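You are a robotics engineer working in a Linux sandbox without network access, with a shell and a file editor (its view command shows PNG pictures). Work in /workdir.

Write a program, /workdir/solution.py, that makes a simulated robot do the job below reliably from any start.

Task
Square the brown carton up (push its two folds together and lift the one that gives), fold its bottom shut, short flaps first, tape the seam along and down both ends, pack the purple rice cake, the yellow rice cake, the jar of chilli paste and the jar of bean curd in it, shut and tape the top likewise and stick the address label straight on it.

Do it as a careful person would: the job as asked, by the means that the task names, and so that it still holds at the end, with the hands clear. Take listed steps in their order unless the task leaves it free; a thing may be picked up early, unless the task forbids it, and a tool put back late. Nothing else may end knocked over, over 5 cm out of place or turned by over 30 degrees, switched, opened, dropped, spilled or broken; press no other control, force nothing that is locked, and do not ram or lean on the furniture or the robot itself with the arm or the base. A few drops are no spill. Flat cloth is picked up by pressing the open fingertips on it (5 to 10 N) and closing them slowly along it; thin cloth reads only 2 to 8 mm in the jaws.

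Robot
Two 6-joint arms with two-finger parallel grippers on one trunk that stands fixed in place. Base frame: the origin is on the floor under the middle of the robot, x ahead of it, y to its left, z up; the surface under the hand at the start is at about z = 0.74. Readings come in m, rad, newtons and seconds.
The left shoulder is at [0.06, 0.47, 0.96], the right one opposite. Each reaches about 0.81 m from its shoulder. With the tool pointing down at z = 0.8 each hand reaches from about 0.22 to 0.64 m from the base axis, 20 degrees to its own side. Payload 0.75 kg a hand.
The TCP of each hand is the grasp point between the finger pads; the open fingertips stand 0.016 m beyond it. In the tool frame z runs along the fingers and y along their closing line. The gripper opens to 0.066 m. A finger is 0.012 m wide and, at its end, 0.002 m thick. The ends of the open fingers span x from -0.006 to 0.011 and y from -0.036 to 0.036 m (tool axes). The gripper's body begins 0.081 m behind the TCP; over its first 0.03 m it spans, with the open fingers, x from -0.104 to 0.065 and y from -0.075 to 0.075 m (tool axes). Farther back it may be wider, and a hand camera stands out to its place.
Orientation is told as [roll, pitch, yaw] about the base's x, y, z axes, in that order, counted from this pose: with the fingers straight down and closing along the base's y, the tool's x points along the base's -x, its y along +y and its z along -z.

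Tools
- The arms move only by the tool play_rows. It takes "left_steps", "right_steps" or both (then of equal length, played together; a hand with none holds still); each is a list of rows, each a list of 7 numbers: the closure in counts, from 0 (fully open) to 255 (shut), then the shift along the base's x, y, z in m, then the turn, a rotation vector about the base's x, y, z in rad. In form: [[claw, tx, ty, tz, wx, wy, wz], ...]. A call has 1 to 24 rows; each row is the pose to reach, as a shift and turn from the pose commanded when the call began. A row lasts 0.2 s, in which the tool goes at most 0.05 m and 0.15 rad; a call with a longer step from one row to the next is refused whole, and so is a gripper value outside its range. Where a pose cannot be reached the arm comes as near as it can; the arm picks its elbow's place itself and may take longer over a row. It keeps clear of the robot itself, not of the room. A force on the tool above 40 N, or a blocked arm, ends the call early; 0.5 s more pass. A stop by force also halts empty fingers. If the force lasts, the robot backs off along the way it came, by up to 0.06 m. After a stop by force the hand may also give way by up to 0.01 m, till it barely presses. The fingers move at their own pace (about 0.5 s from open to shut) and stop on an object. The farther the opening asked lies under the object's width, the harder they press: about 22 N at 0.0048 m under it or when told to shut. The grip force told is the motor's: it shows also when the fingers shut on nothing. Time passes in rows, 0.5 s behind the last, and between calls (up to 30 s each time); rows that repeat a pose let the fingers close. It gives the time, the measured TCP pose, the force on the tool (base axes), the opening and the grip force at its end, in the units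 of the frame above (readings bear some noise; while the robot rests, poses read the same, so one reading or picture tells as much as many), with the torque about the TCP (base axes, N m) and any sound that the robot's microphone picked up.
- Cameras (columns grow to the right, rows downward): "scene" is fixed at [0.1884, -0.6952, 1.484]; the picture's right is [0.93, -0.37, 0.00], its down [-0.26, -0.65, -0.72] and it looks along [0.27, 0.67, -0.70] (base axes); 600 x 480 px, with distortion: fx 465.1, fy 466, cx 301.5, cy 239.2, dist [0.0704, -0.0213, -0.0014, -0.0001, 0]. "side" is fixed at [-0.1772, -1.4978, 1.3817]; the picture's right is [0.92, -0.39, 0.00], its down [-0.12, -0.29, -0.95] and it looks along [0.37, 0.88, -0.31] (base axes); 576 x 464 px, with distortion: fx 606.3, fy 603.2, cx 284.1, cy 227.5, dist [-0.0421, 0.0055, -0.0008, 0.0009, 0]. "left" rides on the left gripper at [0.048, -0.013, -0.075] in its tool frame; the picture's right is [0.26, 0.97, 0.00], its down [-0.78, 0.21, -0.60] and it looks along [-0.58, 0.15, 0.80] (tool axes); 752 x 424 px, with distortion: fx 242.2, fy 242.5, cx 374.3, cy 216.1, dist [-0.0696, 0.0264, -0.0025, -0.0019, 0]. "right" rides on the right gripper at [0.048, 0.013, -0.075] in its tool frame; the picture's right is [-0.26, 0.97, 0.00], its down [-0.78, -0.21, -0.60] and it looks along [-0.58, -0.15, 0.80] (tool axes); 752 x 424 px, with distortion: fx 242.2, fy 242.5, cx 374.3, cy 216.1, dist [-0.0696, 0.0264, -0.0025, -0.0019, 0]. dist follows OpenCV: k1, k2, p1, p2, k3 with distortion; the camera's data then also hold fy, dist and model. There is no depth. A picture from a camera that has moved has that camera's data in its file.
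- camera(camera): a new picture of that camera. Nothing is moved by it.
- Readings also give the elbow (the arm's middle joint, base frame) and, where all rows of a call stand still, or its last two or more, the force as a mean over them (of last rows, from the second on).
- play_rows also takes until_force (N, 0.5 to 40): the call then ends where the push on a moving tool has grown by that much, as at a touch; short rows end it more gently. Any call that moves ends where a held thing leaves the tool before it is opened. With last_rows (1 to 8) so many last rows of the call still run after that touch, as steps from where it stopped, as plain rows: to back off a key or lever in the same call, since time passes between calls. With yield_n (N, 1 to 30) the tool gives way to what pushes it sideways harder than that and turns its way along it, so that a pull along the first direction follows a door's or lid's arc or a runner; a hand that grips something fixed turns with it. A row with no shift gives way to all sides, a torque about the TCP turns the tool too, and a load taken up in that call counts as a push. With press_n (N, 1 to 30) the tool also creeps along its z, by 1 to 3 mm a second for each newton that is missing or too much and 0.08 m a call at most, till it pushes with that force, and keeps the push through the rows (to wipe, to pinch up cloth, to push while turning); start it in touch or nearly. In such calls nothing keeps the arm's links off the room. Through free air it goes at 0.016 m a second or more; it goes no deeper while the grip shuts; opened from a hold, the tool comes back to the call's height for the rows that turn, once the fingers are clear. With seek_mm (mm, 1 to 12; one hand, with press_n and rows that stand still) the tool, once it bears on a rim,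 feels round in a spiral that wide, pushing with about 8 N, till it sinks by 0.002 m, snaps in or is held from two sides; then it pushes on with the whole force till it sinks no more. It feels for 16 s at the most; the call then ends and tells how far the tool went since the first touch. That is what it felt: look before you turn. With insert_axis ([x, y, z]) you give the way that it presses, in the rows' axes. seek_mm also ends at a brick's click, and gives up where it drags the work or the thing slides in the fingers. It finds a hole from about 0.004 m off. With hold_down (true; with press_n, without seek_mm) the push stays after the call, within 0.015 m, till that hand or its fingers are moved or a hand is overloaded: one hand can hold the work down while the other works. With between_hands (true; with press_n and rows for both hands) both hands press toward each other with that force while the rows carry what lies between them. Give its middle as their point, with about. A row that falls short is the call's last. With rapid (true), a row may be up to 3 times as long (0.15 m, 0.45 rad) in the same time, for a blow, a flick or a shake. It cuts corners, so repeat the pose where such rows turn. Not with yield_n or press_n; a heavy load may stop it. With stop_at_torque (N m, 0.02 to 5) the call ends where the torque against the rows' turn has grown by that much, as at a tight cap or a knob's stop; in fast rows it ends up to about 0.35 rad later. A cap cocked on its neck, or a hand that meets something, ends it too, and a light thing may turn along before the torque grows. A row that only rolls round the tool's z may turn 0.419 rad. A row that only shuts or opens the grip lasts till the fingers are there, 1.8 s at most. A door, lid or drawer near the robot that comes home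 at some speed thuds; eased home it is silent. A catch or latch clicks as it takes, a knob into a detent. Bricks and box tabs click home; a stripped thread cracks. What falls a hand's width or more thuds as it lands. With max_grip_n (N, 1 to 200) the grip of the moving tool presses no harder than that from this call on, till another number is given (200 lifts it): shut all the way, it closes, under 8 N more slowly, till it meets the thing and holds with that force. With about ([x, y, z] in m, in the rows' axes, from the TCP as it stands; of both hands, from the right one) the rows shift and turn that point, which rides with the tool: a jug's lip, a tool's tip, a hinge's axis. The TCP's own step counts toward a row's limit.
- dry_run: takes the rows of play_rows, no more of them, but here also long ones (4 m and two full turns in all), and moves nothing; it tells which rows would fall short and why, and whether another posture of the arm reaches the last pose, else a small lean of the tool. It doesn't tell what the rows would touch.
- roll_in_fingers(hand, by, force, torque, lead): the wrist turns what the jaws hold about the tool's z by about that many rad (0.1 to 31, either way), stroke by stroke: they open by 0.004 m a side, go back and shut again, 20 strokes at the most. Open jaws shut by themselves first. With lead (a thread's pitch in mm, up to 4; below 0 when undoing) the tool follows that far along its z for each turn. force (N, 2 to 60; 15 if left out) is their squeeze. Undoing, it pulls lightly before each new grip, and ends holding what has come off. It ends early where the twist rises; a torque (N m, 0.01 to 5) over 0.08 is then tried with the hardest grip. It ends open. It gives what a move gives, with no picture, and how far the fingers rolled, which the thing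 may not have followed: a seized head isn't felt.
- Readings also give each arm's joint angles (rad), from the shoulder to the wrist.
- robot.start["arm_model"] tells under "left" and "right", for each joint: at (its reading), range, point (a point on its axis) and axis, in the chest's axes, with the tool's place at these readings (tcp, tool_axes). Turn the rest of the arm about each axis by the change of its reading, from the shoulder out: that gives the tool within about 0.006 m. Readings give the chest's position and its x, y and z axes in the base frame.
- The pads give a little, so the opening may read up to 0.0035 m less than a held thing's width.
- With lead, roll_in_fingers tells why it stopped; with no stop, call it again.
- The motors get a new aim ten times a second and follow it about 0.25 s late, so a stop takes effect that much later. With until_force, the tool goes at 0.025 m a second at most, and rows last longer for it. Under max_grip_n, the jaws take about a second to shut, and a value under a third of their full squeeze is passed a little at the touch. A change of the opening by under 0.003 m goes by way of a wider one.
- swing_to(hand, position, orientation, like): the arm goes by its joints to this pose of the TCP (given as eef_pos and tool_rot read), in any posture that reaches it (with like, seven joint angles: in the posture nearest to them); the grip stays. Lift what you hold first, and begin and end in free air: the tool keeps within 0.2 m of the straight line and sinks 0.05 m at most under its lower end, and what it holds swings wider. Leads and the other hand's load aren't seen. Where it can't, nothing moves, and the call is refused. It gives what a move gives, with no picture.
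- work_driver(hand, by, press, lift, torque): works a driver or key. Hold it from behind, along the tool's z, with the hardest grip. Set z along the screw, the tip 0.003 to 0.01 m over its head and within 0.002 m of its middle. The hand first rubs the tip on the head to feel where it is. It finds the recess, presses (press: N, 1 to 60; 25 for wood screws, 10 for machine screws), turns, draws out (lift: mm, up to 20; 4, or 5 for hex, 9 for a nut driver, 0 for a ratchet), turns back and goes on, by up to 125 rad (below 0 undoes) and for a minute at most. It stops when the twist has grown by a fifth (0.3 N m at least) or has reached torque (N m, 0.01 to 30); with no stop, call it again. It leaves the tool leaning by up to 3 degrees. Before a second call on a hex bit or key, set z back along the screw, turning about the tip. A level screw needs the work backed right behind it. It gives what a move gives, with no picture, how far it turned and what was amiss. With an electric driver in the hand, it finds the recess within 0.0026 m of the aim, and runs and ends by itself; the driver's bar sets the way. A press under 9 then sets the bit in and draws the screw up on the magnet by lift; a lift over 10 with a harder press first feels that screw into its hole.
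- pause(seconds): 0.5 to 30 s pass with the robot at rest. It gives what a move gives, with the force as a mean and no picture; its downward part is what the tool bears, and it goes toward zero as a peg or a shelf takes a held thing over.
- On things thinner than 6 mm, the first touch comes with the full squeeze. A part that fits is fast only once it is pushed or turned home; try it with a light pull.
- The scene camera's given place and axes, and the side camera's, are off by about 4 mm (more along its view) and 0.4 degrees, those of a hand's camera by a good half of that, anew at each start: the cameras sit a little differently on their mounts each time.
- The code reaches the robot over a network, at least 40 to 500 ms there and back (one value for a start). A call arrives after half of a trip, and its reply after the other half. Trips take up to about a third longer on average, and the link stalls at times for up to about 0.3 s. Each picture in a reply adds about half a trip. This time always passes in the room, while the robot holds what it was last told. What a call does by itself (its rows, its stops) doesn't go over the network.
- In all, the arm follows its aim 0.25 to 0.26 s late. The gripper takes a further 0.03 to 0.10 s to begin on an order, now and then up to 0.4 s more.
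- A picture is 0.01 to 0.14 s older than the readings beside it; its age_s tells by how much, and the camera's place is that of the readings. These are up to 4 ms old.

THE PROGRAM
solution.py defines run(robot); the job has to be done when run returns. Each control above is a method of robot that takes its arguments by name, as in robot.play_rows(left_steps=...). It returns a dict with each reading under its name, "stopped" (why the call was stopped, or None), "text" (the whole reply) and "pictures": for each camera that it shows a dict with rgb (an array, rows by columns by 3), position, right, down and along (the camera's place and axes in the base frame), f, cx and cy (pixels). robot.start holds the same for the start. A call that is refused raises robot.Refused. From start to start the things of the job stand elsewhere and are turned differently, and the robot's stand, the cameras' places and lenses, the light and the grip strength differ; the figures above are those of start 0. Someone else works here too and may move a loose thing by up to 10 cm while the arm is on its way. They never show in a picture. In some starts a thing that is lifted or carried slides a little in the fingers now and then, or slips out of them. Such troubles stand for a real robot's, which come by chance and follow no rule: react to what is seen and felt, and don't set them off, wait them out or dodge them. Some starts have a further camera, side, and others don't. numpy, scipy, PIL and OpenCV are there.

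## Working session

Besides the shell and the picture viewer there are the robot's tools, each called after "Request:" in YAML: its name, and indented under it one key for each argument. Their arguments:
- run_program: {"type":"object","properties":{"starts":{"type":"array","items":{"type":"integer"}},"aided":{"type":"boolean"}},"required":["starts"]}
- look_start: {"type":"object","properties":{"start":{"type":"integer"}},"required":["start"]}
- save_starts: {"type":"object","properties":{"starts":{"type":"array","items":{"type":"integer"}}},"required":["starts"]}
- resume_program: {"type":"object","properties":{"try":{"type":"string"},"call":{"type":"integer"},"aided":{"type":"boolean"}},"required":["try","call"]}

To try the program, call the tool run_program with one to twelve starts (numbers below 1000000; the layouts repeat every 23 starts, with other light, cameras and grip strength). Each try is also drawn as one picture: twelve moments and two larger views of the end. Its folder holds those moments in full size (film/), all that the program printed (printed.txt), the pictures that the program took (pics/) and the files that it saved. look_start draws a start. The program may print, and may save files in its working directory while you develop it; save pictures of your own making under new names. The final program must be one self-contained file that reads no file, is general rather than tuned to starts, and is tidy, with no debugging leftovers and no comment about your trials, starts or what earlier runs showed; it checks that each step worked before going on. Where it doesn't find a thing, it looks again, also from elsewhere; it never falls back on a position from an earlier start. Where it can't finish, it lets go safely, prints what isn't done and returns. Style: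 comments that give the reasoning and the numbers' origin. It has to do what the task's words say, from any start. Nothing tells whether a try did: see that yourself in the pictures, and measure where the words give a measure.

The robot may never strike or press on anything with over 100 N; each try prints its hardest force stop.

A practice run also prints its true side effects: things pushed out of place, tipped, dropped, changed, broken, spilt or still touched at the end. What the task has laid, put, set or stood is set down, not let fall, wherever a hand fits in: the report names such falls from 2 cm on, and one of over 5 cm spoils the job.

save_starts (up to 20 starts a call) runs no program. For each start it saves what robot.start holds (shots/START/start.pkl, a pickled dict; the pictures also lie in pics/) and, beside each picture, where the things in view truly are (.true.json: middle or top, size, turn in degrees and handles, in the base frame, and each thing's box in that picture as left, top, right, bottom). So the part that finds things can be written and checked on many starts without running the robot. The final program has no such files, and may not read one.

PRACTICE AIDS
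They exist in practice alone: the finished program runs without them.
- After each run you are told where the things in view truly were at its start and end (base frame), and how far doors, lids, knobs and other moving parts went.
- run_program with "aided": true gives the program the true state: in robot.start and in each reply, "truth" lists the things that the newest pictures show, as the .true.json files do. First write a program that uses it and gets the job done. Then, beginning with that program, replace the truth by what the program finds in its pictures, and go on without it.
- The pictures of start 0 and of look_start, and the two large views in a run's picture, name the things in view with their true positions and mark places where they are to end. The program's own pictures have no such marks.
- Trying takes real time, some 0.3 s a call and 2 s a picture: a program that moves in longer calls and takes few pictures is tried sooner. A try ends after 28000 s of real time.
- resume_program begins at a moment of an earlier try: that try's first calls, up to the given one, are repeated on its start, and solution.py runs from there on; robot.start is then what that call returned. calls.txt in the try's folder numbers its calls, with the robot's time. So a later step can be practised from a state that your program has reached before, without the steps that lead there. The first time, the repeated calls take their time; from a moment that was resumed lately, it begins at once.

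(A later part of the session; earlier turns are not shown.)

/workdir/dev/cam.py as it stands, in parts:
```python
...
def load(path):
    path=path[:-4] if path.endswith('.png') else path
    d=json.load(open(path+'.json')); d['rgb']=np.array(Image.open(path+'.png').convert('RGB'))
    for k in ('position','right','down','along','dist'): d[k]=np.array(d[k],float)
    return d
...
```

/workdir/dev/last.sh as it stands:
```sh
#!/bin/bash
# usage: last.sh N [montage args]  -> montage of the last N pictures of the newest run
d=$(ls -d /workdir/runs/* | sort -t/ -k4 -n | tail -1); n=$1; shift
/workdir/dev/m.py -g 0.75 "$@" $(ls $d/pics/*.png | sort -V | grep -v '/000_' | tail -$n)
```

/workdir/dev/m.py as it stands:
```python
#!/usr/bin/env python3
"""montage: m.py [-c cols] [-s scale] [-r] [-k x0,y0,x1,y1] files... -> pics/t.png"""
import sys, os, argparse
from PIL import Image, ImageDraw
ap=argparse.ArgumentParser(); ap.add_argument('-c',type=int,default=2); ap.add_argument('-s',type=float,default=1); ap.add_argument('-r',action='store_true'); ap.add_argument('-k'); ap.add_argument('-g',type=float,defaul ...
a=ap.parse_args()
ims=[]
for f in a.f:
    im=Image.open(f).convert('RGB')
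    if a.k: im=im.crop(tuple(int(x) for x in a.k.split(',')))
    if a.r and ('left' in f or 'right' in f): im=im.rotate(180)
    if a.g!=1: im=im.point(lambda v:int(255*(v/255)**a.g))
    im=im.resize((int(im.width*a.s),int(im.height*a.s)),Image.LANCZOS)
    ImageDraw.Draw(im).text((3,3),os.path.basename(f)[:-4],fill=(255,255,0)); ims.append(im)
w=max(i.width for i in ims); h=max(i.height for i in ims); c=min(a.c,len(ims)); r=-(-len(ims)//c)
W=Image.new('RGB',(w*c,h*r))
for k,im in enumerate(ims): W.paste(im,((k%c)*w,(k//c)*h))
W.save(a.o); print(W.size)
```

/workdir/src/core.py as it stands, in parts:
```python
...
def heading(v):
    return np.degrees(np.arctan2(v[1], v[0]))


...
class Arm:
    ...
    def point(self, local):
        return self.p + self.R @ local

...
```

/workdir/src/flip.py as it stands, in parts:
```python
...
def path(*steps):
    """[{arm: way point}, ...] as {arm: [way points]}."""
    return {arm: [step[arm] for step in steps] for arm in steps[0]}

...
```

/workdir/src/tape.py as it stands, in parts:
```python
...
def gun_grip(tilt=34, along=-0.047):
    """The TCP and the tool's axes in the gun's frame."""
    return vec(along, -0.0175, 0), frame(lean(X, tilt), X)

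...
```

```bash
cd /workdir && cat dev/resume.txt; cat solution.py; cat src/core.py
```

```text
runs/041_start16 longs
import sys; sys.path.insert(0,'/workdir/dev')
from dbg import *
from tape import *
def run(robot):
    b=Dev(robot); L,Rr=b.arms
    def where():
        b.look('side'); c=b.truth['brown carton']; u=turn(Z,c['yaw'])@X
        return vec(*c['centre'])+np.cross(Z,u)*WIDTH/2+Z*0.0555,u
    def rep(tag):
        b.look('scene','side'); t=b.truth; print(tag,'t%.0f'%b.t,[t[k].get('now') for k in ('front bottom flap','back bottom flap') if k in t],[(t[k]['centre'],t[k]['yaw'],t[k]['tilt']) for k in ('brown carton','red tape gun') if k in t],[(k,v) for k,v in t.items() if 'tape' in k and 'gun' not in k]); b.state('   ')
    top,u=where(); v=np.cross(Z,u); robot.pause(seconds=3)
    b.go({a:[a.goal.moved(Z*0.02,push=Z*0), a.goal.moved(Z*0.06+v*a.side*0.03,push=Z*0), a.goal.moved(Z*0.07+v*a.side*0.1,push=Z*0)] for a in b.arms})
    grip=take_gun(b,vec(0.424,-0.427,0.769),10); grip=gun_grip(36)
    top,u=where(); v=np.cross(Z,u); d=-u
    def W(x,z,psi,Fd=0,Fz=0): return gun_way(grip,top+d*x+Z*z,d,psi,d*Fd-Z*Fz)
    def hold(h,F): return Way(top+d*0.08+Z*(h+0.002),frame(lean(-d,36),Z),vec(0.008,0,0.016),-Z*F,gap=0.066)
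    b.go_by_joints({L:hold(0.08,0).moved(v*0.05),Rr:W(-0.18,-0.03,5).moved(-v*0.12)}); b.go({L:hold(0.06,0)},within=0.002)
    b.move({L:[hold(0.03,5),hold(0.003,10)]},step=0.01)
    b.go({Rr:[W(-0.18,-0.04,5),W(-0.165,-0.05,5)]},within=0.002); rep('near')
    p,R=grip; print('expect',Rr.p-Rr.R@R.T@p)
    b.mark('ready',top=top,u=u)
    b.move({Rr:[W(-0.14,-0.05,5),W(-0.136,-0.05,5,5)]},step=0.005); rep('touch')
    b.move({Rr:W(-0.136,-0.005,5,5)},step=0.01); rep('up')
    b.move({Rr:[W(-0.124-0.012*cos_sin(a)[0],0.001+0.012*cos_sin(a)[1],5,5*cos_sin(a)[0],8*cos_sin(a)[1]) for a in (0,30,60,90)]},step=0.01); rep('corner')
    b.move({Rr:W(-0.03,0.013,10,2,8)},step=0.012); rep('half')
    b.mark('half',top=top,u=u)
import cv2
import numpy as np
from scipy.optimize import least_squares
from scipy.spatial.transform import Rotation

# ---------------------------------------------------------------- geometry

X, Y, Z = np.eye(3)
DOWN = np.diag([-1.0, 1.0, -1.0])       # the tool's axes at roll = pitch = yaw = 0


def vec(*values):
    return np.array(values, float)


def unit(v):
    return np.asarray(v, float) / np.linalg.norm(v)


def cos_sin(degrees):
    return np.cos(np.radians(degrees)), np.sin(np.radians(degrees))


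def rot(v):
    return Rotation.from_rotvec(v).as_matrix()


def turn(axis, degrees):
    return rot(unit(axis) * np.radians(degrees))


def rotvec(R):
    return Rotation.from_matrix(R).as_rotvec()


def slerp(R0, R1, t):
    return rot(rotvec(R1 @ R0.T) * t) @ R0


def heading(v):
    return np.degrees(np.arctan2(v[1], v[0]))


def wrap(degrees, period=360):
    return (degrees + period / 2) % period - period / 2


def frame(z, x):
    """Tool axes with the fingers along z and the tool's x as near to x as may be."""
    z = unit(z)
    x = unit(x - z * (x @ z))
    return np.column_stack([x, np.cross(z, x), z])


def lean(toward, degrees):
    """The direction that is tilted from straight down toward a level direction."""
    c, s = cos_sin(degrees)
    return toward * s - Z * c


class Failed(Exception):
    """A step did not work and its retries are used up."""


# ---------------------------------------------------------------- the arms

# Link lengths and joint ranges as robot.start["arm_model"] gives them, without its idle third joint.
UPPER_ARM, FOREARM, HAND = vec(0.05955, 0, 0.3), 0.3, 0.1998
JOINT_LOW = vec(-3.054, -1.815, 0.035, -3.054, -1.833, -3.054)
JOINT_HIGH = vec(3.054, 1.222, 3.107, 3.054, 2.199, 3.054)
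# Each joint is a spring (N m/rad) with a dead band from friction (rad), and sags under the weight
# (N) of the hand, the forearm and the upper arm: fitted to the joint readings under known loads.
STIFFNESS = vec(78, 265, 227, 55, 95, 20)
DEAD_BAND = vec(0.0038, 0.0105, 0.0095, 0.0035, 0.0033, 0.005)
LINK_WEIGHTS = vec(2.2, 8.0, 13.0)
FINGERTIP = vec(0, 0, 0.016)            # tool frame
FULL_OPENING = 0.066


class Way:
    """Where a hand is to be: the tool point `point` at `at`, pushing with the force `push`."""

    def __init__(self, at, R, point=(0, 0, 0), push=(0, 0, 0), gap=None):
        self.R, self.point, self.push, self.gap = R, vec(*point), vec(*push), gap
        self.p = at - R @ self.point

    @property
    def at(self):
        return self.p + self.R @ self.point

    def moved(self, by=0, push=None, gap=None):
        return Way(self.at + by, self.R, self.point, self.push if push is None else push, gap)

    def toward(self, other, t):
        """The way point at the fraction t; the tool turns about the other's tool point."""
        start = self.p + self.R @ other.point
        return Way(start + (other.at - start) * t, slerp(self.R, other.R, t), other.point,
                   self.push + (other.push - self.push) * t, other.gap)


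class Arm:
    """One arm's readings, its kinematics and what it must be told to stand at a way point."""

    def __init__(self, name, start):
        self.name = name
        self.side = 1.0 if name == "left" else -1.0
        self.shoulder = vec(0.06, 0.47 * self.side, 0.96)
        self.load = (0.0, np.zeros(3))          # weight of what is held, and its tool point
        self.bias = np.zeros(6)                 # what the spring model misses, learnt on the way
        self.read(start)
        self.gap = FULL_OPENING
        self.rebase()
        # At rest the arm already hangs below its command by the sag.
        self.command = self.fk(self.q + self.sag(self.q, self.goal))[:2]
        self.slack, self.adrift = np.zeros(6), False

    def read(self, reply):
        self.p = vec(*reply[self.name + "_eef_pos"])
        self.R = Rotation.from_euler("xyz", reply[self.name + "_tool_rot"]).as_matrix() @ DOWN
        self.force = vec(*reply[self.name + "_wrist_force"])
        self.torque = vec(*reply[self.name + "_wrist_torque"])
        self.width = reply[self.name + "_grip_width"]
        joints = np.delete(reply[self.name + "_joint angles"], 2)
        self.q = self.nearest(self.p, self.R, joints, margin=-0.1)
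        if self.q is None or np.abs(self.q - joints).max() > 0.05:
            self.q = joints

    def rebase(self):
        """After a stop the command lies near the measured pose; the next free move tells how near."""
        self.command, self.adrift = (self.p, self.R), True
        self.goal, self.q_goal = Way(self.p, self.R), self.q
        self.slack = np.clip(-self.sag(self.q, self.goal), -DEAD_BAND, DEAD_BAND)

    def point(self, local):
        return self.p + self.R @ local

    def here(self, point=(0, 0, 0), push=(0, 0, 0)):
        return Way(self.point(vec(*point)), self.R, point, push)

    def fk(self, q):
        """TCP, tool axes, the joints' places and the joints' axes."""
        s = -self.side
        R0 = rot(Z * s * q[0])
        R1 = R0 @ rot(Y * q[1])
        R2 = R1 @ rot(Y * q[2])
        R3 = R2 @ rot(Z * s * q[3])
        R = R3 @ rot(Y * q[4]) @ rot(Z * s * q[5])
        elbow = self.shoulder + R1 @ UPPER_ARM
        wrist = elbow + R2[:, 2] * FOREARM
        places = np.array([self.shoulder, self.shoulder, elbow, wrist, wrist, wrist])
        axes = np.array([Z * s, R0[:, 1], R0[:, 1], R2[:, 2] * s, R3[:, 1], R[:, 2] * s])
        return wrist + R[:, 2] * HAND, R, places, axes

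    def ik(self, p, R, margin=0.0):
        """The postures (elbow up, wrist bent either way) that reach the pose."""
        s = -self.side
        w = p - R[:, 2] * HAND - self.shoulder
        upper, offset = np.linalg.norm(UPPER_ARM), np.arctan2(UPPER_ARM[0], UPPER_ARM[2])
        c = (w @ w - upper ** 2 - FOREARM ** 2) / (2 * upper * FOREARM)
        if abs(c) > 1:
            return []
        bend, swing = np.arccos(c), np.arctan2(w[1], w[0])
        q1 = np.arctan2(np.hypot(w[0], w[1]), w[2]) - offset - np.arctan2(
            FOREARM * np.sin(bend), upper + FOREARM * c)
        M = (rot(Z * swing) @ rot(Y * (q1 + bend + offset))).T @ R
        postures = [vec(s * swing, q1, bend + offset, s * np.arctan2(k * M[1, 2], k * M[0, 2]),
                        k * np.arccos(np.clip(M[2, 2], -1, 1)), s * np.arctan2(k * M[2, 1], -k * M[2, 0]))
                    for k in (1, -1)]
        return [q for q in postures if np.all(q > JOINT_LOW + margin) and np.all(q < JOINT_HIGH - margin)]

    def nearest(self, p, R, like, margin=0.0):
        return min(self.ik(p, R, margin), key=lambda q: np.abs(q - like).sum(), default=None)

    def posture(self, way, margin=0.0):
        """The posture with the wrist bent forward, which leaves its joints the most room."""
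        for q in self.ik(way.p, way.R, margin):
            if q[4] > 0:
                return q
        raise Failed("the %s hand cannot reach %s" % (self.name, np.round(way.p, 3)))

    def sag(self, q, way):
        """How far the joints give under the arm's weight, the load and the push."""
        p, R, places, axes = self.fk(q)

        def torques(force, at):
            return np.einsum("ij,ij->i", np.cross(axes, at - places), force[None])

        hand, fore, upper = LINK_WEIGHTS
        moment = torques(Z * hand, p) + torques(way.push, p + R @ way.point)
        moment += torques(Z * self.load[0], p + R @ self.load[1])
        moment[:3] += torques(Z * (fore - hand), places[3])[:3]
        moment[:2] += torques(Z * (upper - fore), places[2])[:2]
        return moment / STIFFNESS

    def plan(self, ways):
        """For each way point its posture, the friction's state and the pose to command."""
        q, slack, plan = self.q_goal, self.slack, []
        for way in ways:
            new = self.nearest(way.p, way.R, q)
            # Near a straight wrist joints 4 and 6 may swing against each other; elsewhere a jump
            # means that a joint has run out of its range.
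            if new is None or np.abs(new - q).max() > (0.7 if abs(q[4]) > 0.3 else 2.0):
                raise Failed("the %s hand cannot reach %s" % (self.name, np.round(way.p, 3)))
            slack = np.clip(slack + 4 * (new - q), -DEAD_BAND, DEAD_BAND)
            q = new
            plan.append((way, q, slack, self.fk(q + slack + self.bias + self.sag(q, way))[:2]))
        return plan


class Robot:
    """Moves both arms through way points, with the joints' give and friction allowed for."""

    def __init__(self, robot):
        self.robot = robot
        self.left, self.right = Arm("left", robot.start), Arm("right", robot.start)
        self.arms = (self.left, self.right)

    def read(self, reply):
        for arm in self.arms:
            arm.read(reply)

    def move(self, paths, step=0.03, swing=0.1, hold=0, **options):
        """Play {arm: way point or list of them}, at most `step` m and `swing` rad a row.

        Returns False where the robot stopped the move."""
        paths = {arm: [path] if isinstance(path, Way) else path for arm, path in paths.items()}
        ways = {arm: [arm.goal] for arm in paths}
        for targets in zip(*paths.values()):
            pairs = [(ways[arm][-1], target) for arm, target in zip(paths, targets)]
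            count = int(np.ceil(max(max(np.linalg.norm(b.p - a.p) / step, np.linalg.norm(rotvec(b.R @ a.R.T)) / swing,
                                        np.linalg.norm(b.push - a.push) / 5, 1) for a, b in pairs)))
            for arm, (a, b) in zip(paths, pairs):
                ways[arm] += [a.toward(b, k / count) for k in range(1, count + 1)]
        plans = {arm: arm.plan(ways[arm][1:] + ways[arm][-1:] * hold) for arm in paths}
        rows = self.split_long_rows(plans)
        calls = -(-len(rows) // 24)
        for part in np.array_split(np.arange(len(rows)), calls):
            steps = {arm.name + "_steps": [] for arm in paths}
            for k in part:
                for arm, (way, _, _, (p, R)) in zip(paths, rows[k]):
                    arm.gap = arm.gap if way.gap is None else way.gap
                    steps[arm.name + "_steps"].append([float(value) for value in (
                        255 * (1 - arm.gap / FULL_OPENING), *(p - arm.command[0]), *rotvec(R @ arm.command[1].T))])
            reply = self.robot.play_rows(**steps, **options)
            self.read(reply)
            for arm, row in zip(paths, rows[part[-1]]):
                arm.goal, arm.q_goal, arm.slack, arm.command = row
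            if reply["stopped"] or "as far as the arm can" in reply["text"]:
                for arm in self.arms if reply["stopped"] else paths:
                    arm.rebase()
                self.report(reply)
                return False
        return True

    def report(self, reply):
        pass

    @staticmethod
    def split_long_rows(plans):
        """Rows for all arms, with further ones put in where the commands lie too far apart."""
        rows, before = [], [arm.command for arm in plans]
        for row in zip(*plans.values()):
            count = int(np.ceil(max(max(np.linalg.norm(p - p0) / 0.048, np.linalg.norm(rotvec(R @ R0.T)) / 0.145, 1)
                                    for (p0, R0), (_, _, _, (p, R)) in zip(before, row))))
            for t in np.arange(1, count + 1) / count:
                rows.append([(*state, (p0 + (p - p0) * t, slerp(R0, R, t)))
                             for (p0, R0), (*state, (p, R)) in zip(before, row)])
            before = [entry[3] for entry in row]
        return rows

    def go(self, paths, within=None, **options):
        """A move through free air; with `within` (m) it is corrected until it is that near."""
        if not self.move(paths, **options):
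            raise Failed("a hand met something on its way")
        for arm in paths:
            if arm.adrift:
                p, R = arm.command
                arm.command, arm.adrift = (p + arm.p - arm.goal.p, arm.R @ arm.goal.R.T @ R), False
                self.move({arm: arm.goal})
        for _ in range(3 if within else 0):
            off = [arm for arm in paths if np.linalg.norm(arm.point(arm.goal.point) - arm.goal.at) > within]
            if not off:
                break
            for arm in off:
                error = arm.q_goal - arm.q
                if abs(arm.q[4]) < 0.3:
                    error[[3, 5]] = 0
                # A joint that stopped short needs a longer lead; one that overshot leads the other way.
                short = error * arm.slack > 0
                arm.bias = np.clip(arm.bias + error * np.where(short, 1.0, 0.5), -0.02, 0.02)
                arm.q_goal = arm.q_goal - error
            self.move({arm: arm.goal for arm in off})

    def grip(self, arm, gap, **options):
        self.move({arm: arm.goal.moved(gap=gap)}, hold=2, **options)

    def go_by_joints(self, ways):
        """A wide move through free air, {arm: way point}, with all joints turning evenly."""
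        ends = {arm: arm.posture(way) for arm, way in ways.items()}
        count = int(max(np.abs(end - arm.q_goal).max() for arm, end in ends.items()) / 0.3) + 2
        self.go({arm: [Way(*arm.fk(arm.q_goal + (ends[arm] - arm.q_goal) * k / count)[:2], gap=way.gap)
                       for k in range(1, count)] + [way] for arm, way in ways.items()}, step=0.045, swing=0.14)

    def touch(self, directions, reach, stride=0.003, lag=0.004):
        """Feel forward, {arm: direction}, until each hand stays `lag` behind its way point.

        The hands end resting where they touched. Returns the arms that felt nothing."""
        free = dict(directions)
        for _ in range(int(reach / stride)):
            self.move({arm: arm.goal.moved(d * stride) for arm, d in free.items()})
            for arm, d in list(free.items()):
                behind = (arm.goal.at - arm.point(arm.goal.point)) @ d
                if behind > lag:
                    self.move({arm: arm.goal.moved(-d * behind, push=arm.goal.push + d)})
                    del free[arm]
            if not free:
                break
        return list(free)
```

Request:
resume_program:
  try: "041_start16"
  call: 111
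  aided: true

```text
start 16: the program ran to its end; ended at 223 s after 38 calls; force stops 0; side effects: pc carton back bottom is still touched; pc carton front bottom is still touched; pc gun is still touched; picture: runs/044_start16/film.png
truly, at the start (base frame, m): brown carton middle [0.41, -0.015, 0.742], turned -90.0 degrees; purple rice cake middle [0.335, 0.185, 0.758], turned -87.0 degrees; brown carton inside top [0.36, -0.015, 0.828], turned -90.0 degrees; yellow rice cake middle [0.302, 0.298, 0.758], turned -35.0 degrees; jar of chilli paste middle [0.42, 0.278, 0.769], turned 174.0 degrees; jar of bean curd middle [0.616, 0.156, 0.769], turned 180.0 degrees; address label middle [0.515, 0.285, 0.815], turned -90.0 degrees; brown carton left bottom flap middle [0.315, 0.02, 0.749], turned to 0.0 degrees (shut 90.0, open 0.0); brown carton front bottom flap middle [0.311, -0.015, 0.742], turned to 0.0 degrees (shut 90.0, open 0.0); brown carton left wall middle [0.41, 0.02, 0.749], turned to 2.0 degrees (shut 90.0, open 0.0); brown carton back bottom flap middle [0.311, -0.185, 0.752], turned to 0.0 degrees (shut 90.0, open 0.0); brown carton back wall middle [0.41, -0.185, 0.752], turned to 178.0 degrees (shut 90.0, open 0.0); brown carton left top flap middle [0.505, 0.02, 0.749], turned to 0.0 degrees (shut 90.0, open 0.0); brown carton front top flap middle [0.509, -0.015, 0.742], turned to 0.0 degrees (shut 90.0, open 0.0); brown carton right bottom flap middle [0.315, -0.22, 0.745], turned to -0.0 degrees (shut 90.0, open 0.0); brown carton right wall middle [0.41, -0.22, 0.745], turned to 2.0 degrees (shut 90.0, open 0.0)
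truly, at the end (base frame, m): brown carton middle [0.342, -0.164, 0.881], turned -29.0 degrees; purple rice cake middle [0.335, 0.185, 0.758], turned -87.0 degrees; brown carton inside top [0.384, -0.089, 0.931], turned -29.0 degrees; yellow rice cake middle [0.302, 0.298, 0.758], turned -35.0 degrees; jar of chilli paste middle [0.42, 0.278, 0.769], turned 174.0 degrees; jar of bean curd middle [0.616, 0.156, 0.769], turned 180.0 degrees; address label middle [0.515, 0.285, 0.815], turned -90.0 degrees; brown carton left bottom flap middle [0.318, -0.053, 0.933], turned to 90.6 degrees (shut 90.0, open 0.0); brown carton left wall middle [0.281, -0.03, 0.881], turned to 87.9 degrees (shut 90.0, open 0.0); red tape gun middle [0.437, -0.098, 1.097], turned 24.0 degrees; brown carton back bottom flap middle [0.411, -0.054, 0.937], turned to 90.3 degrees (shut 90.0, open 0.0); brown carton front bottom flap middle [0.363, -0.127, 0.937], turned to 90.3 degrees (shut 90.0, open 0.0); brown carton back wall middle [0.432, -0.016, 0.881], turned to 92.1 degrees (shut 90.0, open 0.0); brown carton left top flap middle [0.281, -0.03, 0.786], turned to -0.0 degrees (shut 90.0, open 0.0); brown carton right bottom flap middle [0.456, -0.128, 0.932], turned to 91.9 degrees (shut 90.0, open 0.0); brown carton front top flap middle [0.343, -0.161, 0.783], turned to 4.3 degrees (shut 90.0, open 0.0)
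truly, parts that move: brown carton left bottom flap turns from 90 (shut) to 0 (open) degrees: 0 at the start, 0 to 90.6 on the way, 90.6 at the end; brown carton front bottom flap turns from 90 (shut) to 0 (open) degrees: 0 at the start, 0 to 90.3 on the way, 90.3 at the end; brown carton left wall turns from 90 (shut) to 0 (open) degrees: 2 at the start, 2 to 87.9 on the way, 87.9 at the end; brown carton back bottom flap turns from 90 (shut) to 0 (open) degrees: 0 at the start, 0 to 90.3 on the way, 90.3 at the end; brown carton back wall turns from 90 (shut) to 0 (open) degrees: 178 at the start, 92.1 to 178 on the way, 92.1 at the end; brown carton left top flap turns from 90 (shut) to 0 (open) degrees: 0 at the start, 0 to 0 on the way, -0 at the end; brown carton front top flap turns from 90 (shut) to 0 (open) degrees: 0 at the start, -3.4 to 4.3 on the way, 4.3 at the end; brown carton right bottom flap turns from 90 (shut) to 0 (open) degrees: -0 at the start, -0 to 92.1 on the way, 91.9 at the end
lifted bbf=51 btf=1 bw=92 fbf=51 lbf=90 lw=88 rbf=92 rw=88 [([0.348, -0.161, 0.881], -31.0, 90), ([0.425, -0.422, 0.81], 10.0, 4)]
 t=186.5 l p[0.448 0.013 1.002] e[ 1  3 -6] F[ 2 -2 -1] w59.3 | r p[ 0.381 -0.455  0.813] e[ 1 -3 -1] F[ 1 -1 -6] w21.7
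[ -1.   6. 150. 149.  12.  21.]
near t214 [90.3, 89.9] [([0.347, -0.163, 0.881], -31.0, 90), ([0.568, -0.178, 1.027], 40.0, 106)] []
    t=213.9 l p[ 0.323 -0.044  0.945] e[0 3 4] F[-1  0 16] w64.7 | r p[ 0.535 -0.17   0.891] e[1 3 4] F[ 2  2 -3] w21.7
expect [ 0.566 -0.19   1.036]
MARK ready t=213.9
touch t216 [90.3, 90.0] [([0.347, -0.163, 0.881], -31.0, 90), ([0.545, -0.168, 1.025], 33.0, 105)] []
    t=216.1 l p[ 0.323 -0.044  0.945] e[0 3 4] F[-2  2 16] w64.7 | r p[ 0.507 -0.157  0.888] e[-1  1  2] F[ 9 -1 -3] w22.2
up t218 [90.3, 90.0] [([0.347, -0.163, 0.881], -31.0, 90), ([0.544, -0.165, 1.068], 31.0, 106)] []
    t=217.9 l p[ 0.323 -0.044  0.945] e[0 3 4] F[-1  0 16] w64.7 | r p[ 0.504 -0.153  0.932] e[-5  5  0] F[ 5 -2 -6] w22.1
corner t220 [90.3, 90.0] [([0.347, -0.163, 0.881], -31.0, 90), ([0.539, -0.168, 1.071], 25.0, 103)] []
    t=219.5 l p[ 0.323 -0.044  0.945] e[0 3 4] F[ 0  1 15] w64.7 | r p[ 0.498 -0.163  0.934] e[  0 -11 -15] F[ 6  1 -3] w22.1
half t222 [90.3, 90.3] [([0.342, -0.164, 0.881], -29.0, 90), ([0.437, -0.098, 1.097], 24.0, 107)] []
    t=222.4 l p[ 0.316 -0.046  0.945] e[-7  1  3] F[-4  3 15] w65.5 | r p[ 0.409 -0.092  0.956] e[-8 11  7] F[2 1 4] w22.0
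MARK half t=222.4
```

```bash
cd /workdir && dev/last.sh 10 -c 4 -k 220,80,540,380 -s 1.2
```

```text
(1536, 1080)
```

View /workdir/pics/t.png

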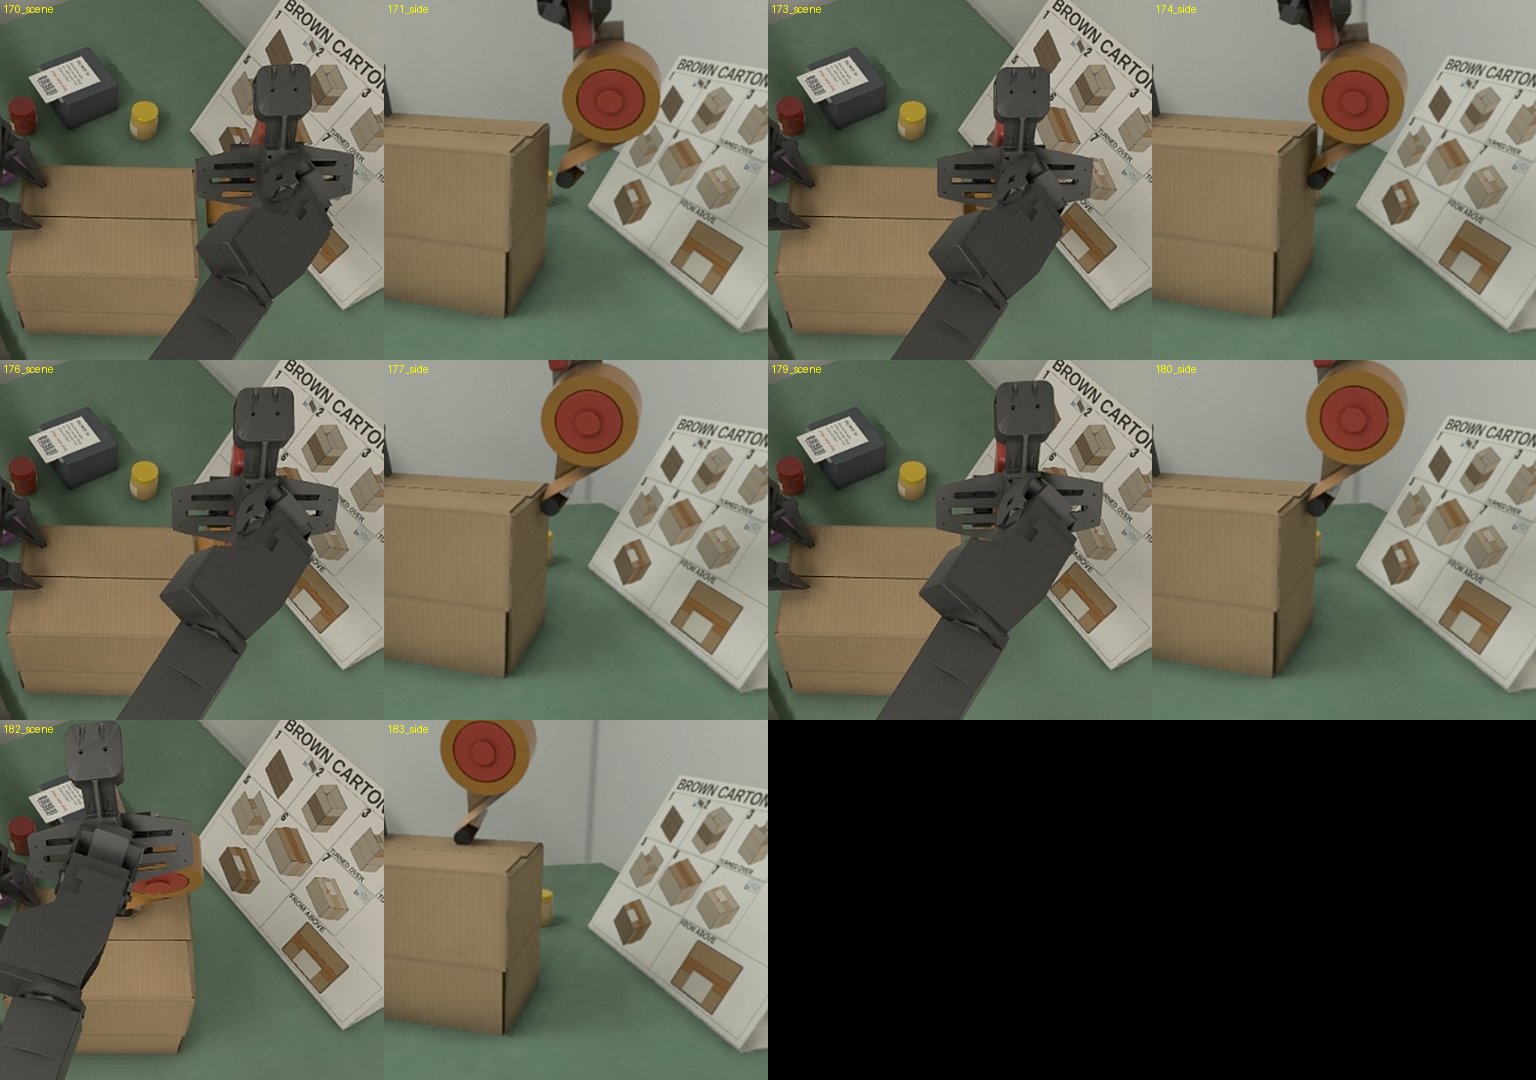

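```bash
cd /workdir && d=runs/044_start16/pics; dev/m.py -g 0.75 -c 4 -k 240,80,440,280 -s 2.2 $d/171_side.png $d/174_side.png $d/177_side.png $d/180_side.png $d/183_side.png; ls runs/044_start16 runs/044_start16/film
```

```text
(1760, 880)
runs/044_start16:
calls.txt
film
film.png
pics
printed.txt
solution.py
states.pkl

runs/044_start16/film:
00_169s.png
01_179s.png
02_189s.png
03_199s.png
04_212s.png
05_214s.png
06_214s.png
07_216s.png
08_218s.png
09_220s.png
10_222s.png
11_223s.png
```

View /workdir/pics/t.png

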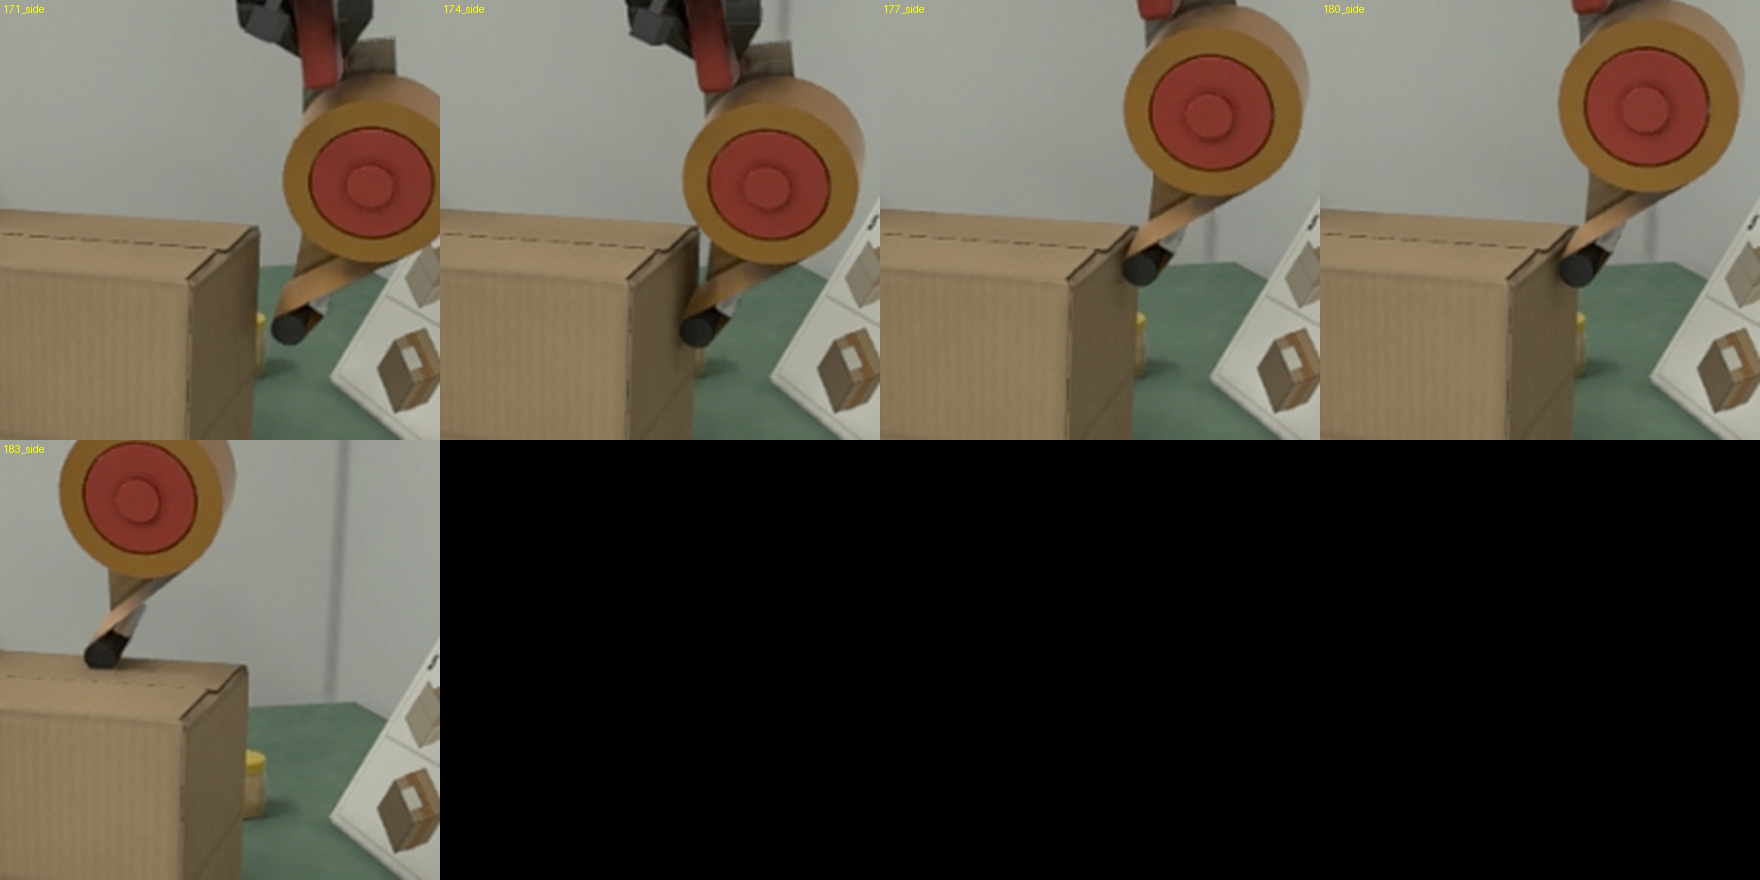

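View /workdir/runs/044_start16/film.png

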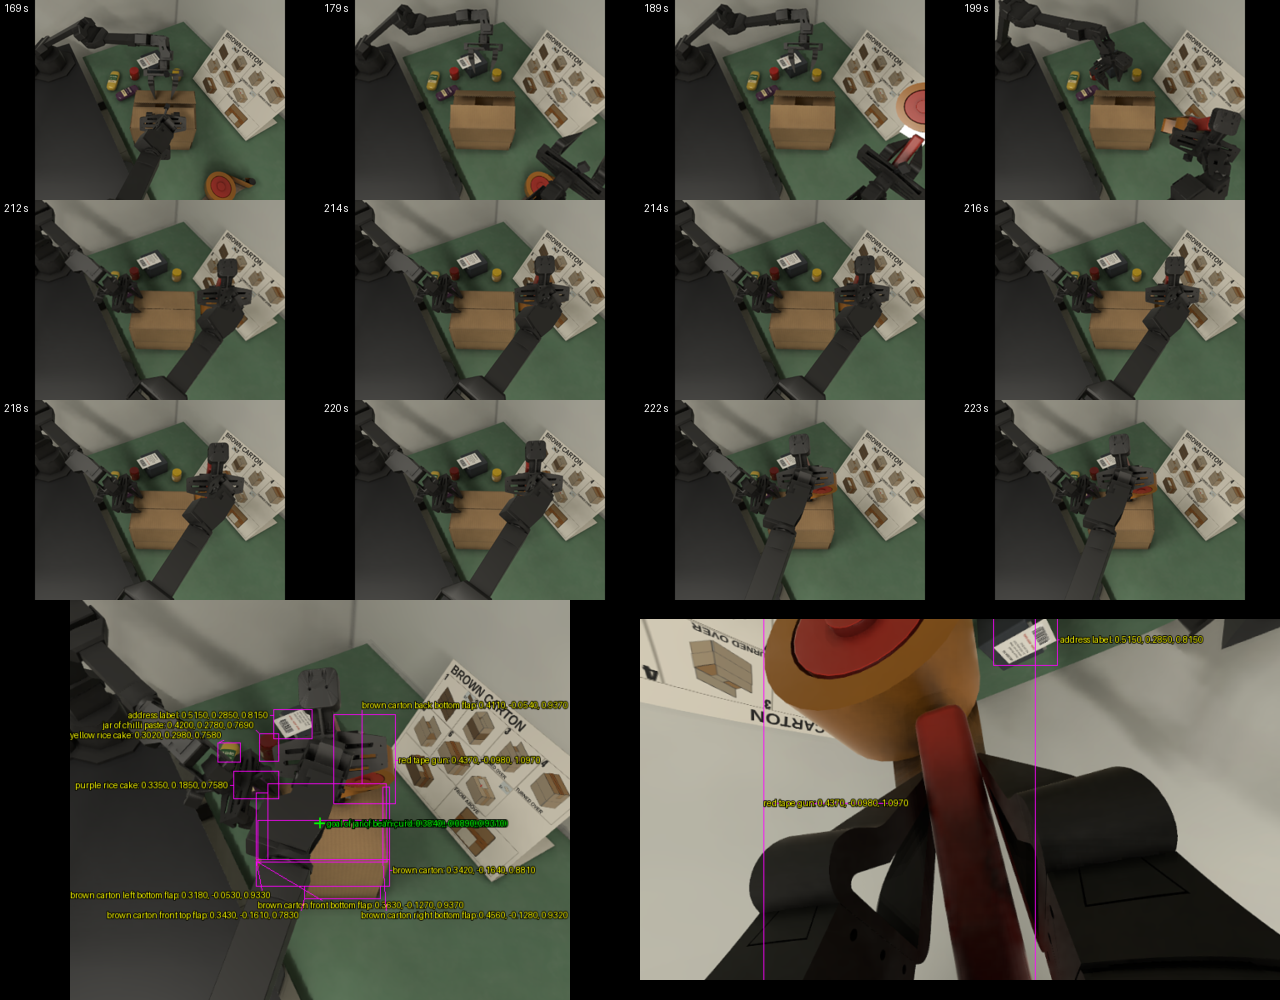

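```bash
cd /workdir && cat > /tmp/a.py <<'E'
import sys,pickle; sys.path[:0]=['/workdir/src','/workdir/dev']
from tape import *
np.set_printoptions(precision=3,suppress=True)
S=pickle.load(open('runs/044_start16/states.pkl','rb'))
for k in ('ready','half'):
    t,arms,ex=S[k]; g=ex['truth']['red tape gun']; print(k,g); r=arms[1]; print(r['p'],'\n',r['R'],np.degrees(r['q']))
    for phi in (30,36,42,48,54):
        p,R=gun_grip(phi); G=r['R']@R.T; print(phi,r['p']-G@p,'yaw',heading(G[:,0]).round(),'tilt',np.degrees(np.arccos(G[2,2])).round(1))
import json
print([t for t in json.load(open('shots/16/pics/000_scene.true.json'))] if 0 else '')
E
python3 /tmp/a.py; ls shots/16/pics; head -c 1500 shots/16/pics/*scene.true.json
```

```text
ready {'name': 'red tape gun', 'centre': [0.568, -0.178, 1.027], 'size': [0.307, 0.125, 0.058], 'yaw': 40.0, 'tilt': 106, 'foot_top_z': [0.866, 1.188], 'handles': [[0.533, -0.186, 1.115]]}
[ 0.547 -0.179  1.081] 
 [[-0.233 -0.855  0.464]
 [-0.537  0.51   0.672]
 [-0.811 -0.093 -0.578]] [ 21.614  13.323  84.63   43.512  41.244 -63.159]
30 [ 0.563 -0.194  1.036] yaw -77.0 tilt 84.6
36 [ 0.566 -0.19   1.036] yaw -25.0 tilt 90.5
42 [ 0.568 -0.186  1.036] yaw 20.0 tilt 96.5
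48 [ 0.571 -0.182  1.037] yaw 37.0 tilt 102.5
54 [ 0.573 -0.178  1.039] yaw 44.0 tilt 108.5
half {'name': 'red tape gun', 'centre': [0.437, -0.098, 1.097], 'size': [0.307, 0.125, 0.058], 'yaw': 24.0, 'tilt': 107, 'foot_top_z': [0.933, 1.262], 'handles': [[0.392, -0.103, 1.181]]}
[ 0.409 -0.097  1.147] 
 [[-0.18  -0.849  0.498]
 [-0.559  0.504  0.658]
 [-0.809 -0.16  -0.565]] [ 44.061  -2.221  92.559  12.754  35.064 -26.709]
30 [ 0.429 -0.113  1.104] yaw -59.0 tilt 85.1
36 [ 0.431 -0.109  1.104] yaw -24.0 tilt 91.1
42 [ 0.434 -0.104  1.104] yaw 7.0 tilt 97.0
48 [ 0.436 -0.1    1.105] yaw 25.0 tilt 102.9
54 [ 0.438 -0.096  1.106] yaw 34.0 tilt 108.8

000_left.json
000_left.png
000_left.true.json
000_right.json
000_right.png
000_right.true.json
000_scene.json
000_scene.png
000_scene.true.json
000_side.json
000_side.png
000_side.true.json
{"time_s": 0.0, "things": [{"name": "brown carton", "centre": [0.41, -0.015, 0.742], "size": [0.24, 0.111, 0.004], "yaw": -90.0, "tilt": 0, "foot_top_z": [0.74, 0.743]}, {"name": "purple rice cake", "centre": [0.335, 0.185, 0.758], "size": [0.05, 0.123, 0.036], "yaw": -87.0, "tilt": 0, "foot_top_z": [0.74, 0.776], "box": [193, 213, 219, 243]}, {"name": "brown carton inside", "top": [0.36, -0.015, 0.828], "size": [0.228, 0.158], "yaw": -90.0}, {"name": "yellow rice cake", "centre": [0.302, 0.298, 0.758], "size": [0.05, 0.123, 0.036], "yaw": -35.0, "tilt": 0, "foot_top_z": [0.74, 0.776], "box": [172, 171, 204, 217]}, {"name": "jar of chilli paste", "centre": [0.42, 0.278, 0.769], "size": [0.052, 0.052, 0.058], "yaw": 174.0, "tilt": 0, "foot_top_z": [0.74, 0.798]}, {"name": "jar of bean curd", "centre": [0.616, 0.156, 0.769], "size": [0.052, 0.052, 0.058], "yaw": 180.0, "tilt": 0, "foot_top_z": [0.74, 0.798], "box": [328, 164, 352, 197]}, {"name":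 "address label", "centre": [0.515, 0.285, 0.815], "size": [0.076, 0.114, 0.0], "yaw": -90.0, "tilt": 0, "foot_top_z": [0.814, 0.816], "box": [269, 127, 303, 157]}, {"name": "brown carton left bottom flap", "centre": [0.315, 0.02, 0.749], "handles": [[0.28, -0.007, 0.75]], "moves": "turns", "axis": [0.0, -1.0, 0.03], "pivot": [0.358, 0.02, 0.749], "now": 0.0, "shut_open": [90.0, 0.0], "box": [246, 259, 285, 323]}, {"name": "brown carton front bottom flap", "centre": [0.311, -0.015, 0.742], "handles": [[0.276, 0.024, 0.742]], "moves": "t
```

```bash
cd /workdir && ls runs/00[4-9]*/pics runs/01[0-3]*/pics | tr '\n' ' ' | cut -c1-3000
```

```text
ls: cannot access 'runs/00[4-9]*/pics': No such file or directory
ls: cannot access 'runs/01[0-3]*/pics': No such file or directory
```

```bash
cd /workdir && ls runs pics | tr '\n' ' '; python3 - <<'E'
import json,glob
for s in range(26):
    for f in glob.glob(f'shots/{s}/pics/*.true.json'):
        for t in json.load(open(f))['things']:
            if 'gun' in t['name']: print(s,f[-20:],t)
E
```

```text
pics: sheet0.png sheet1.png t.png u.png  runs: 003_start0 004_start2 005_start0 006_start16 007_start16 008_start16 009_start16 010_start16 011_start16 012_start16 013_start16 014_start16 015_start16 016_start16 017_start16 018_start16 019_start16 020_start16 020_start2 021_start16 022_start16 023_start16 024_start16 025_start16 026_start16 027_start16 028_start16 029_start16 030_start16 031_start16 032_start16 033_start16 034_start16 035_start16 036_start16 037_start16 038_start16 039_start16 040_start16 041_start16 042_start16 043_start16 044_start16 2 s/000_side.true.json {'name': 'red tape gun', 'centre': [0.474, -0.486, 0.769], 'size': [0.307, 0.125, 0.058], 'yaw': -4.0, 'tilt': 0, 'foot_top_z': [0.74, 0.798], 'handles':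 [[0.38, -0.497, 0.769]], 'box': [412, 330, 586, 429]}
2 /000_scene.true.json {'name': 'red tape gun', 'centre': [0.474, -0.486, 0.769], 'size': [0.307, 0.125, 0.058], 'yaw': -4.0, 'tilt': 0, 'foot_top_z': [0.74, 0.798], 'handles': [[0.38, -0.497, 0.769]], 'box': [362, 86, 448, 164]}
2 /000_right.true.json {'name': 'red tape gun', 'centre': [0.474, -0.486, 0.769], 'size': [0.307, 0.125, 0.058], 'yaw': -4.0, 'tilt': 0, 'foot_top_z': [0.74, 0.798], 'handles': [[0.38, -0.497, 0.769]], 'box': [331, 39, 431, 253]}
2 s/000_left.true.json {'name': 'red tape gun', 'centre': [0.474, -0.486, 0.769], 'size': [0.307, 0.125, 0.058], 'yaw': -4.0, 'tilt': 0, 'foot_top_z': [0.74, 0.798], 'handles': [[0.38, -0.497, 0.769]]}
25 s/000_side.true.json {'name': 'red tape gun', 'centre': [0.474, -0.486, 0.769], 'size': [0.307, 0.125, 0.058], 'yaw': -4.0, 'tilt': 0, 'foot_top_z': [0.74, 0.798], 'handles': [[0.38, -0.497, 0.769]], 'box': [291, 369, 586, 469]}
25 /000_scene.true.json {'name': 'red tape gun', 'centre': [0.474, -0.486, 0.769], 'size': [0.307, 0.125, 0.058], 'yaw': -4.0, 'tilt': 0, 'foot_top_z': [0.74, 0.798], 'handles': [[0.38, -0.497, 0.769]], 'box': [464, 418, 611, 487]}
25 /000_right.true.json {'name': 'red tape gun', 'centre': [0.474, -0.486, 0.769], 'size': [0.307, 0.125, 0.058], 'yaw': -4.0, 'tilt': 0, 'foot_top_z': [0.74, 0.798], 'handles': [[0.38, -0.497, 0.769]], 'box': [332, 32, 432, 249]}
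25 s/000_left.true.json {'name': 'red tape gun', 'centre': [0.474, -0.486, 0.769], 'size': [0.307, 0.125, 0.058], 'yaw': -4.0, 'tilt': 0, 'foot_top_z': [0.74, 0.798], 'handles': [[0.38, -0.497, 0.769]]}
```

```bash
cd /workdir && python3 - <<'E'
from PIL import Image
ims=[Image.open('shots/2/pics/000_side.png').crop((400,320,576,440)).resize((880,600),Image.LANCZOS),
Image.open('shots/25/pics/000_side.png').crop((380,330,576,464)).resize((880,600),Image.LANCZOS),
Image.open('shots/2/pics/000_right.png').crop((300,25,476,145)).resize((880,600),Image.LANCZOS),
Image.open('shots/2/pics/000_scene.png').crop((345,75,465,170)).resize((760,600),Image.LANCZOS)]
W=Image.new('RGB',(1760,1200))
for k,i in enumerate(ims): W.paste(i.point(lambda v:int(255*(v/255)**0.7)),((k%2)*880,(k//2)*600))
W.save('pics/t.png')
E
```

```text
(no output)
```

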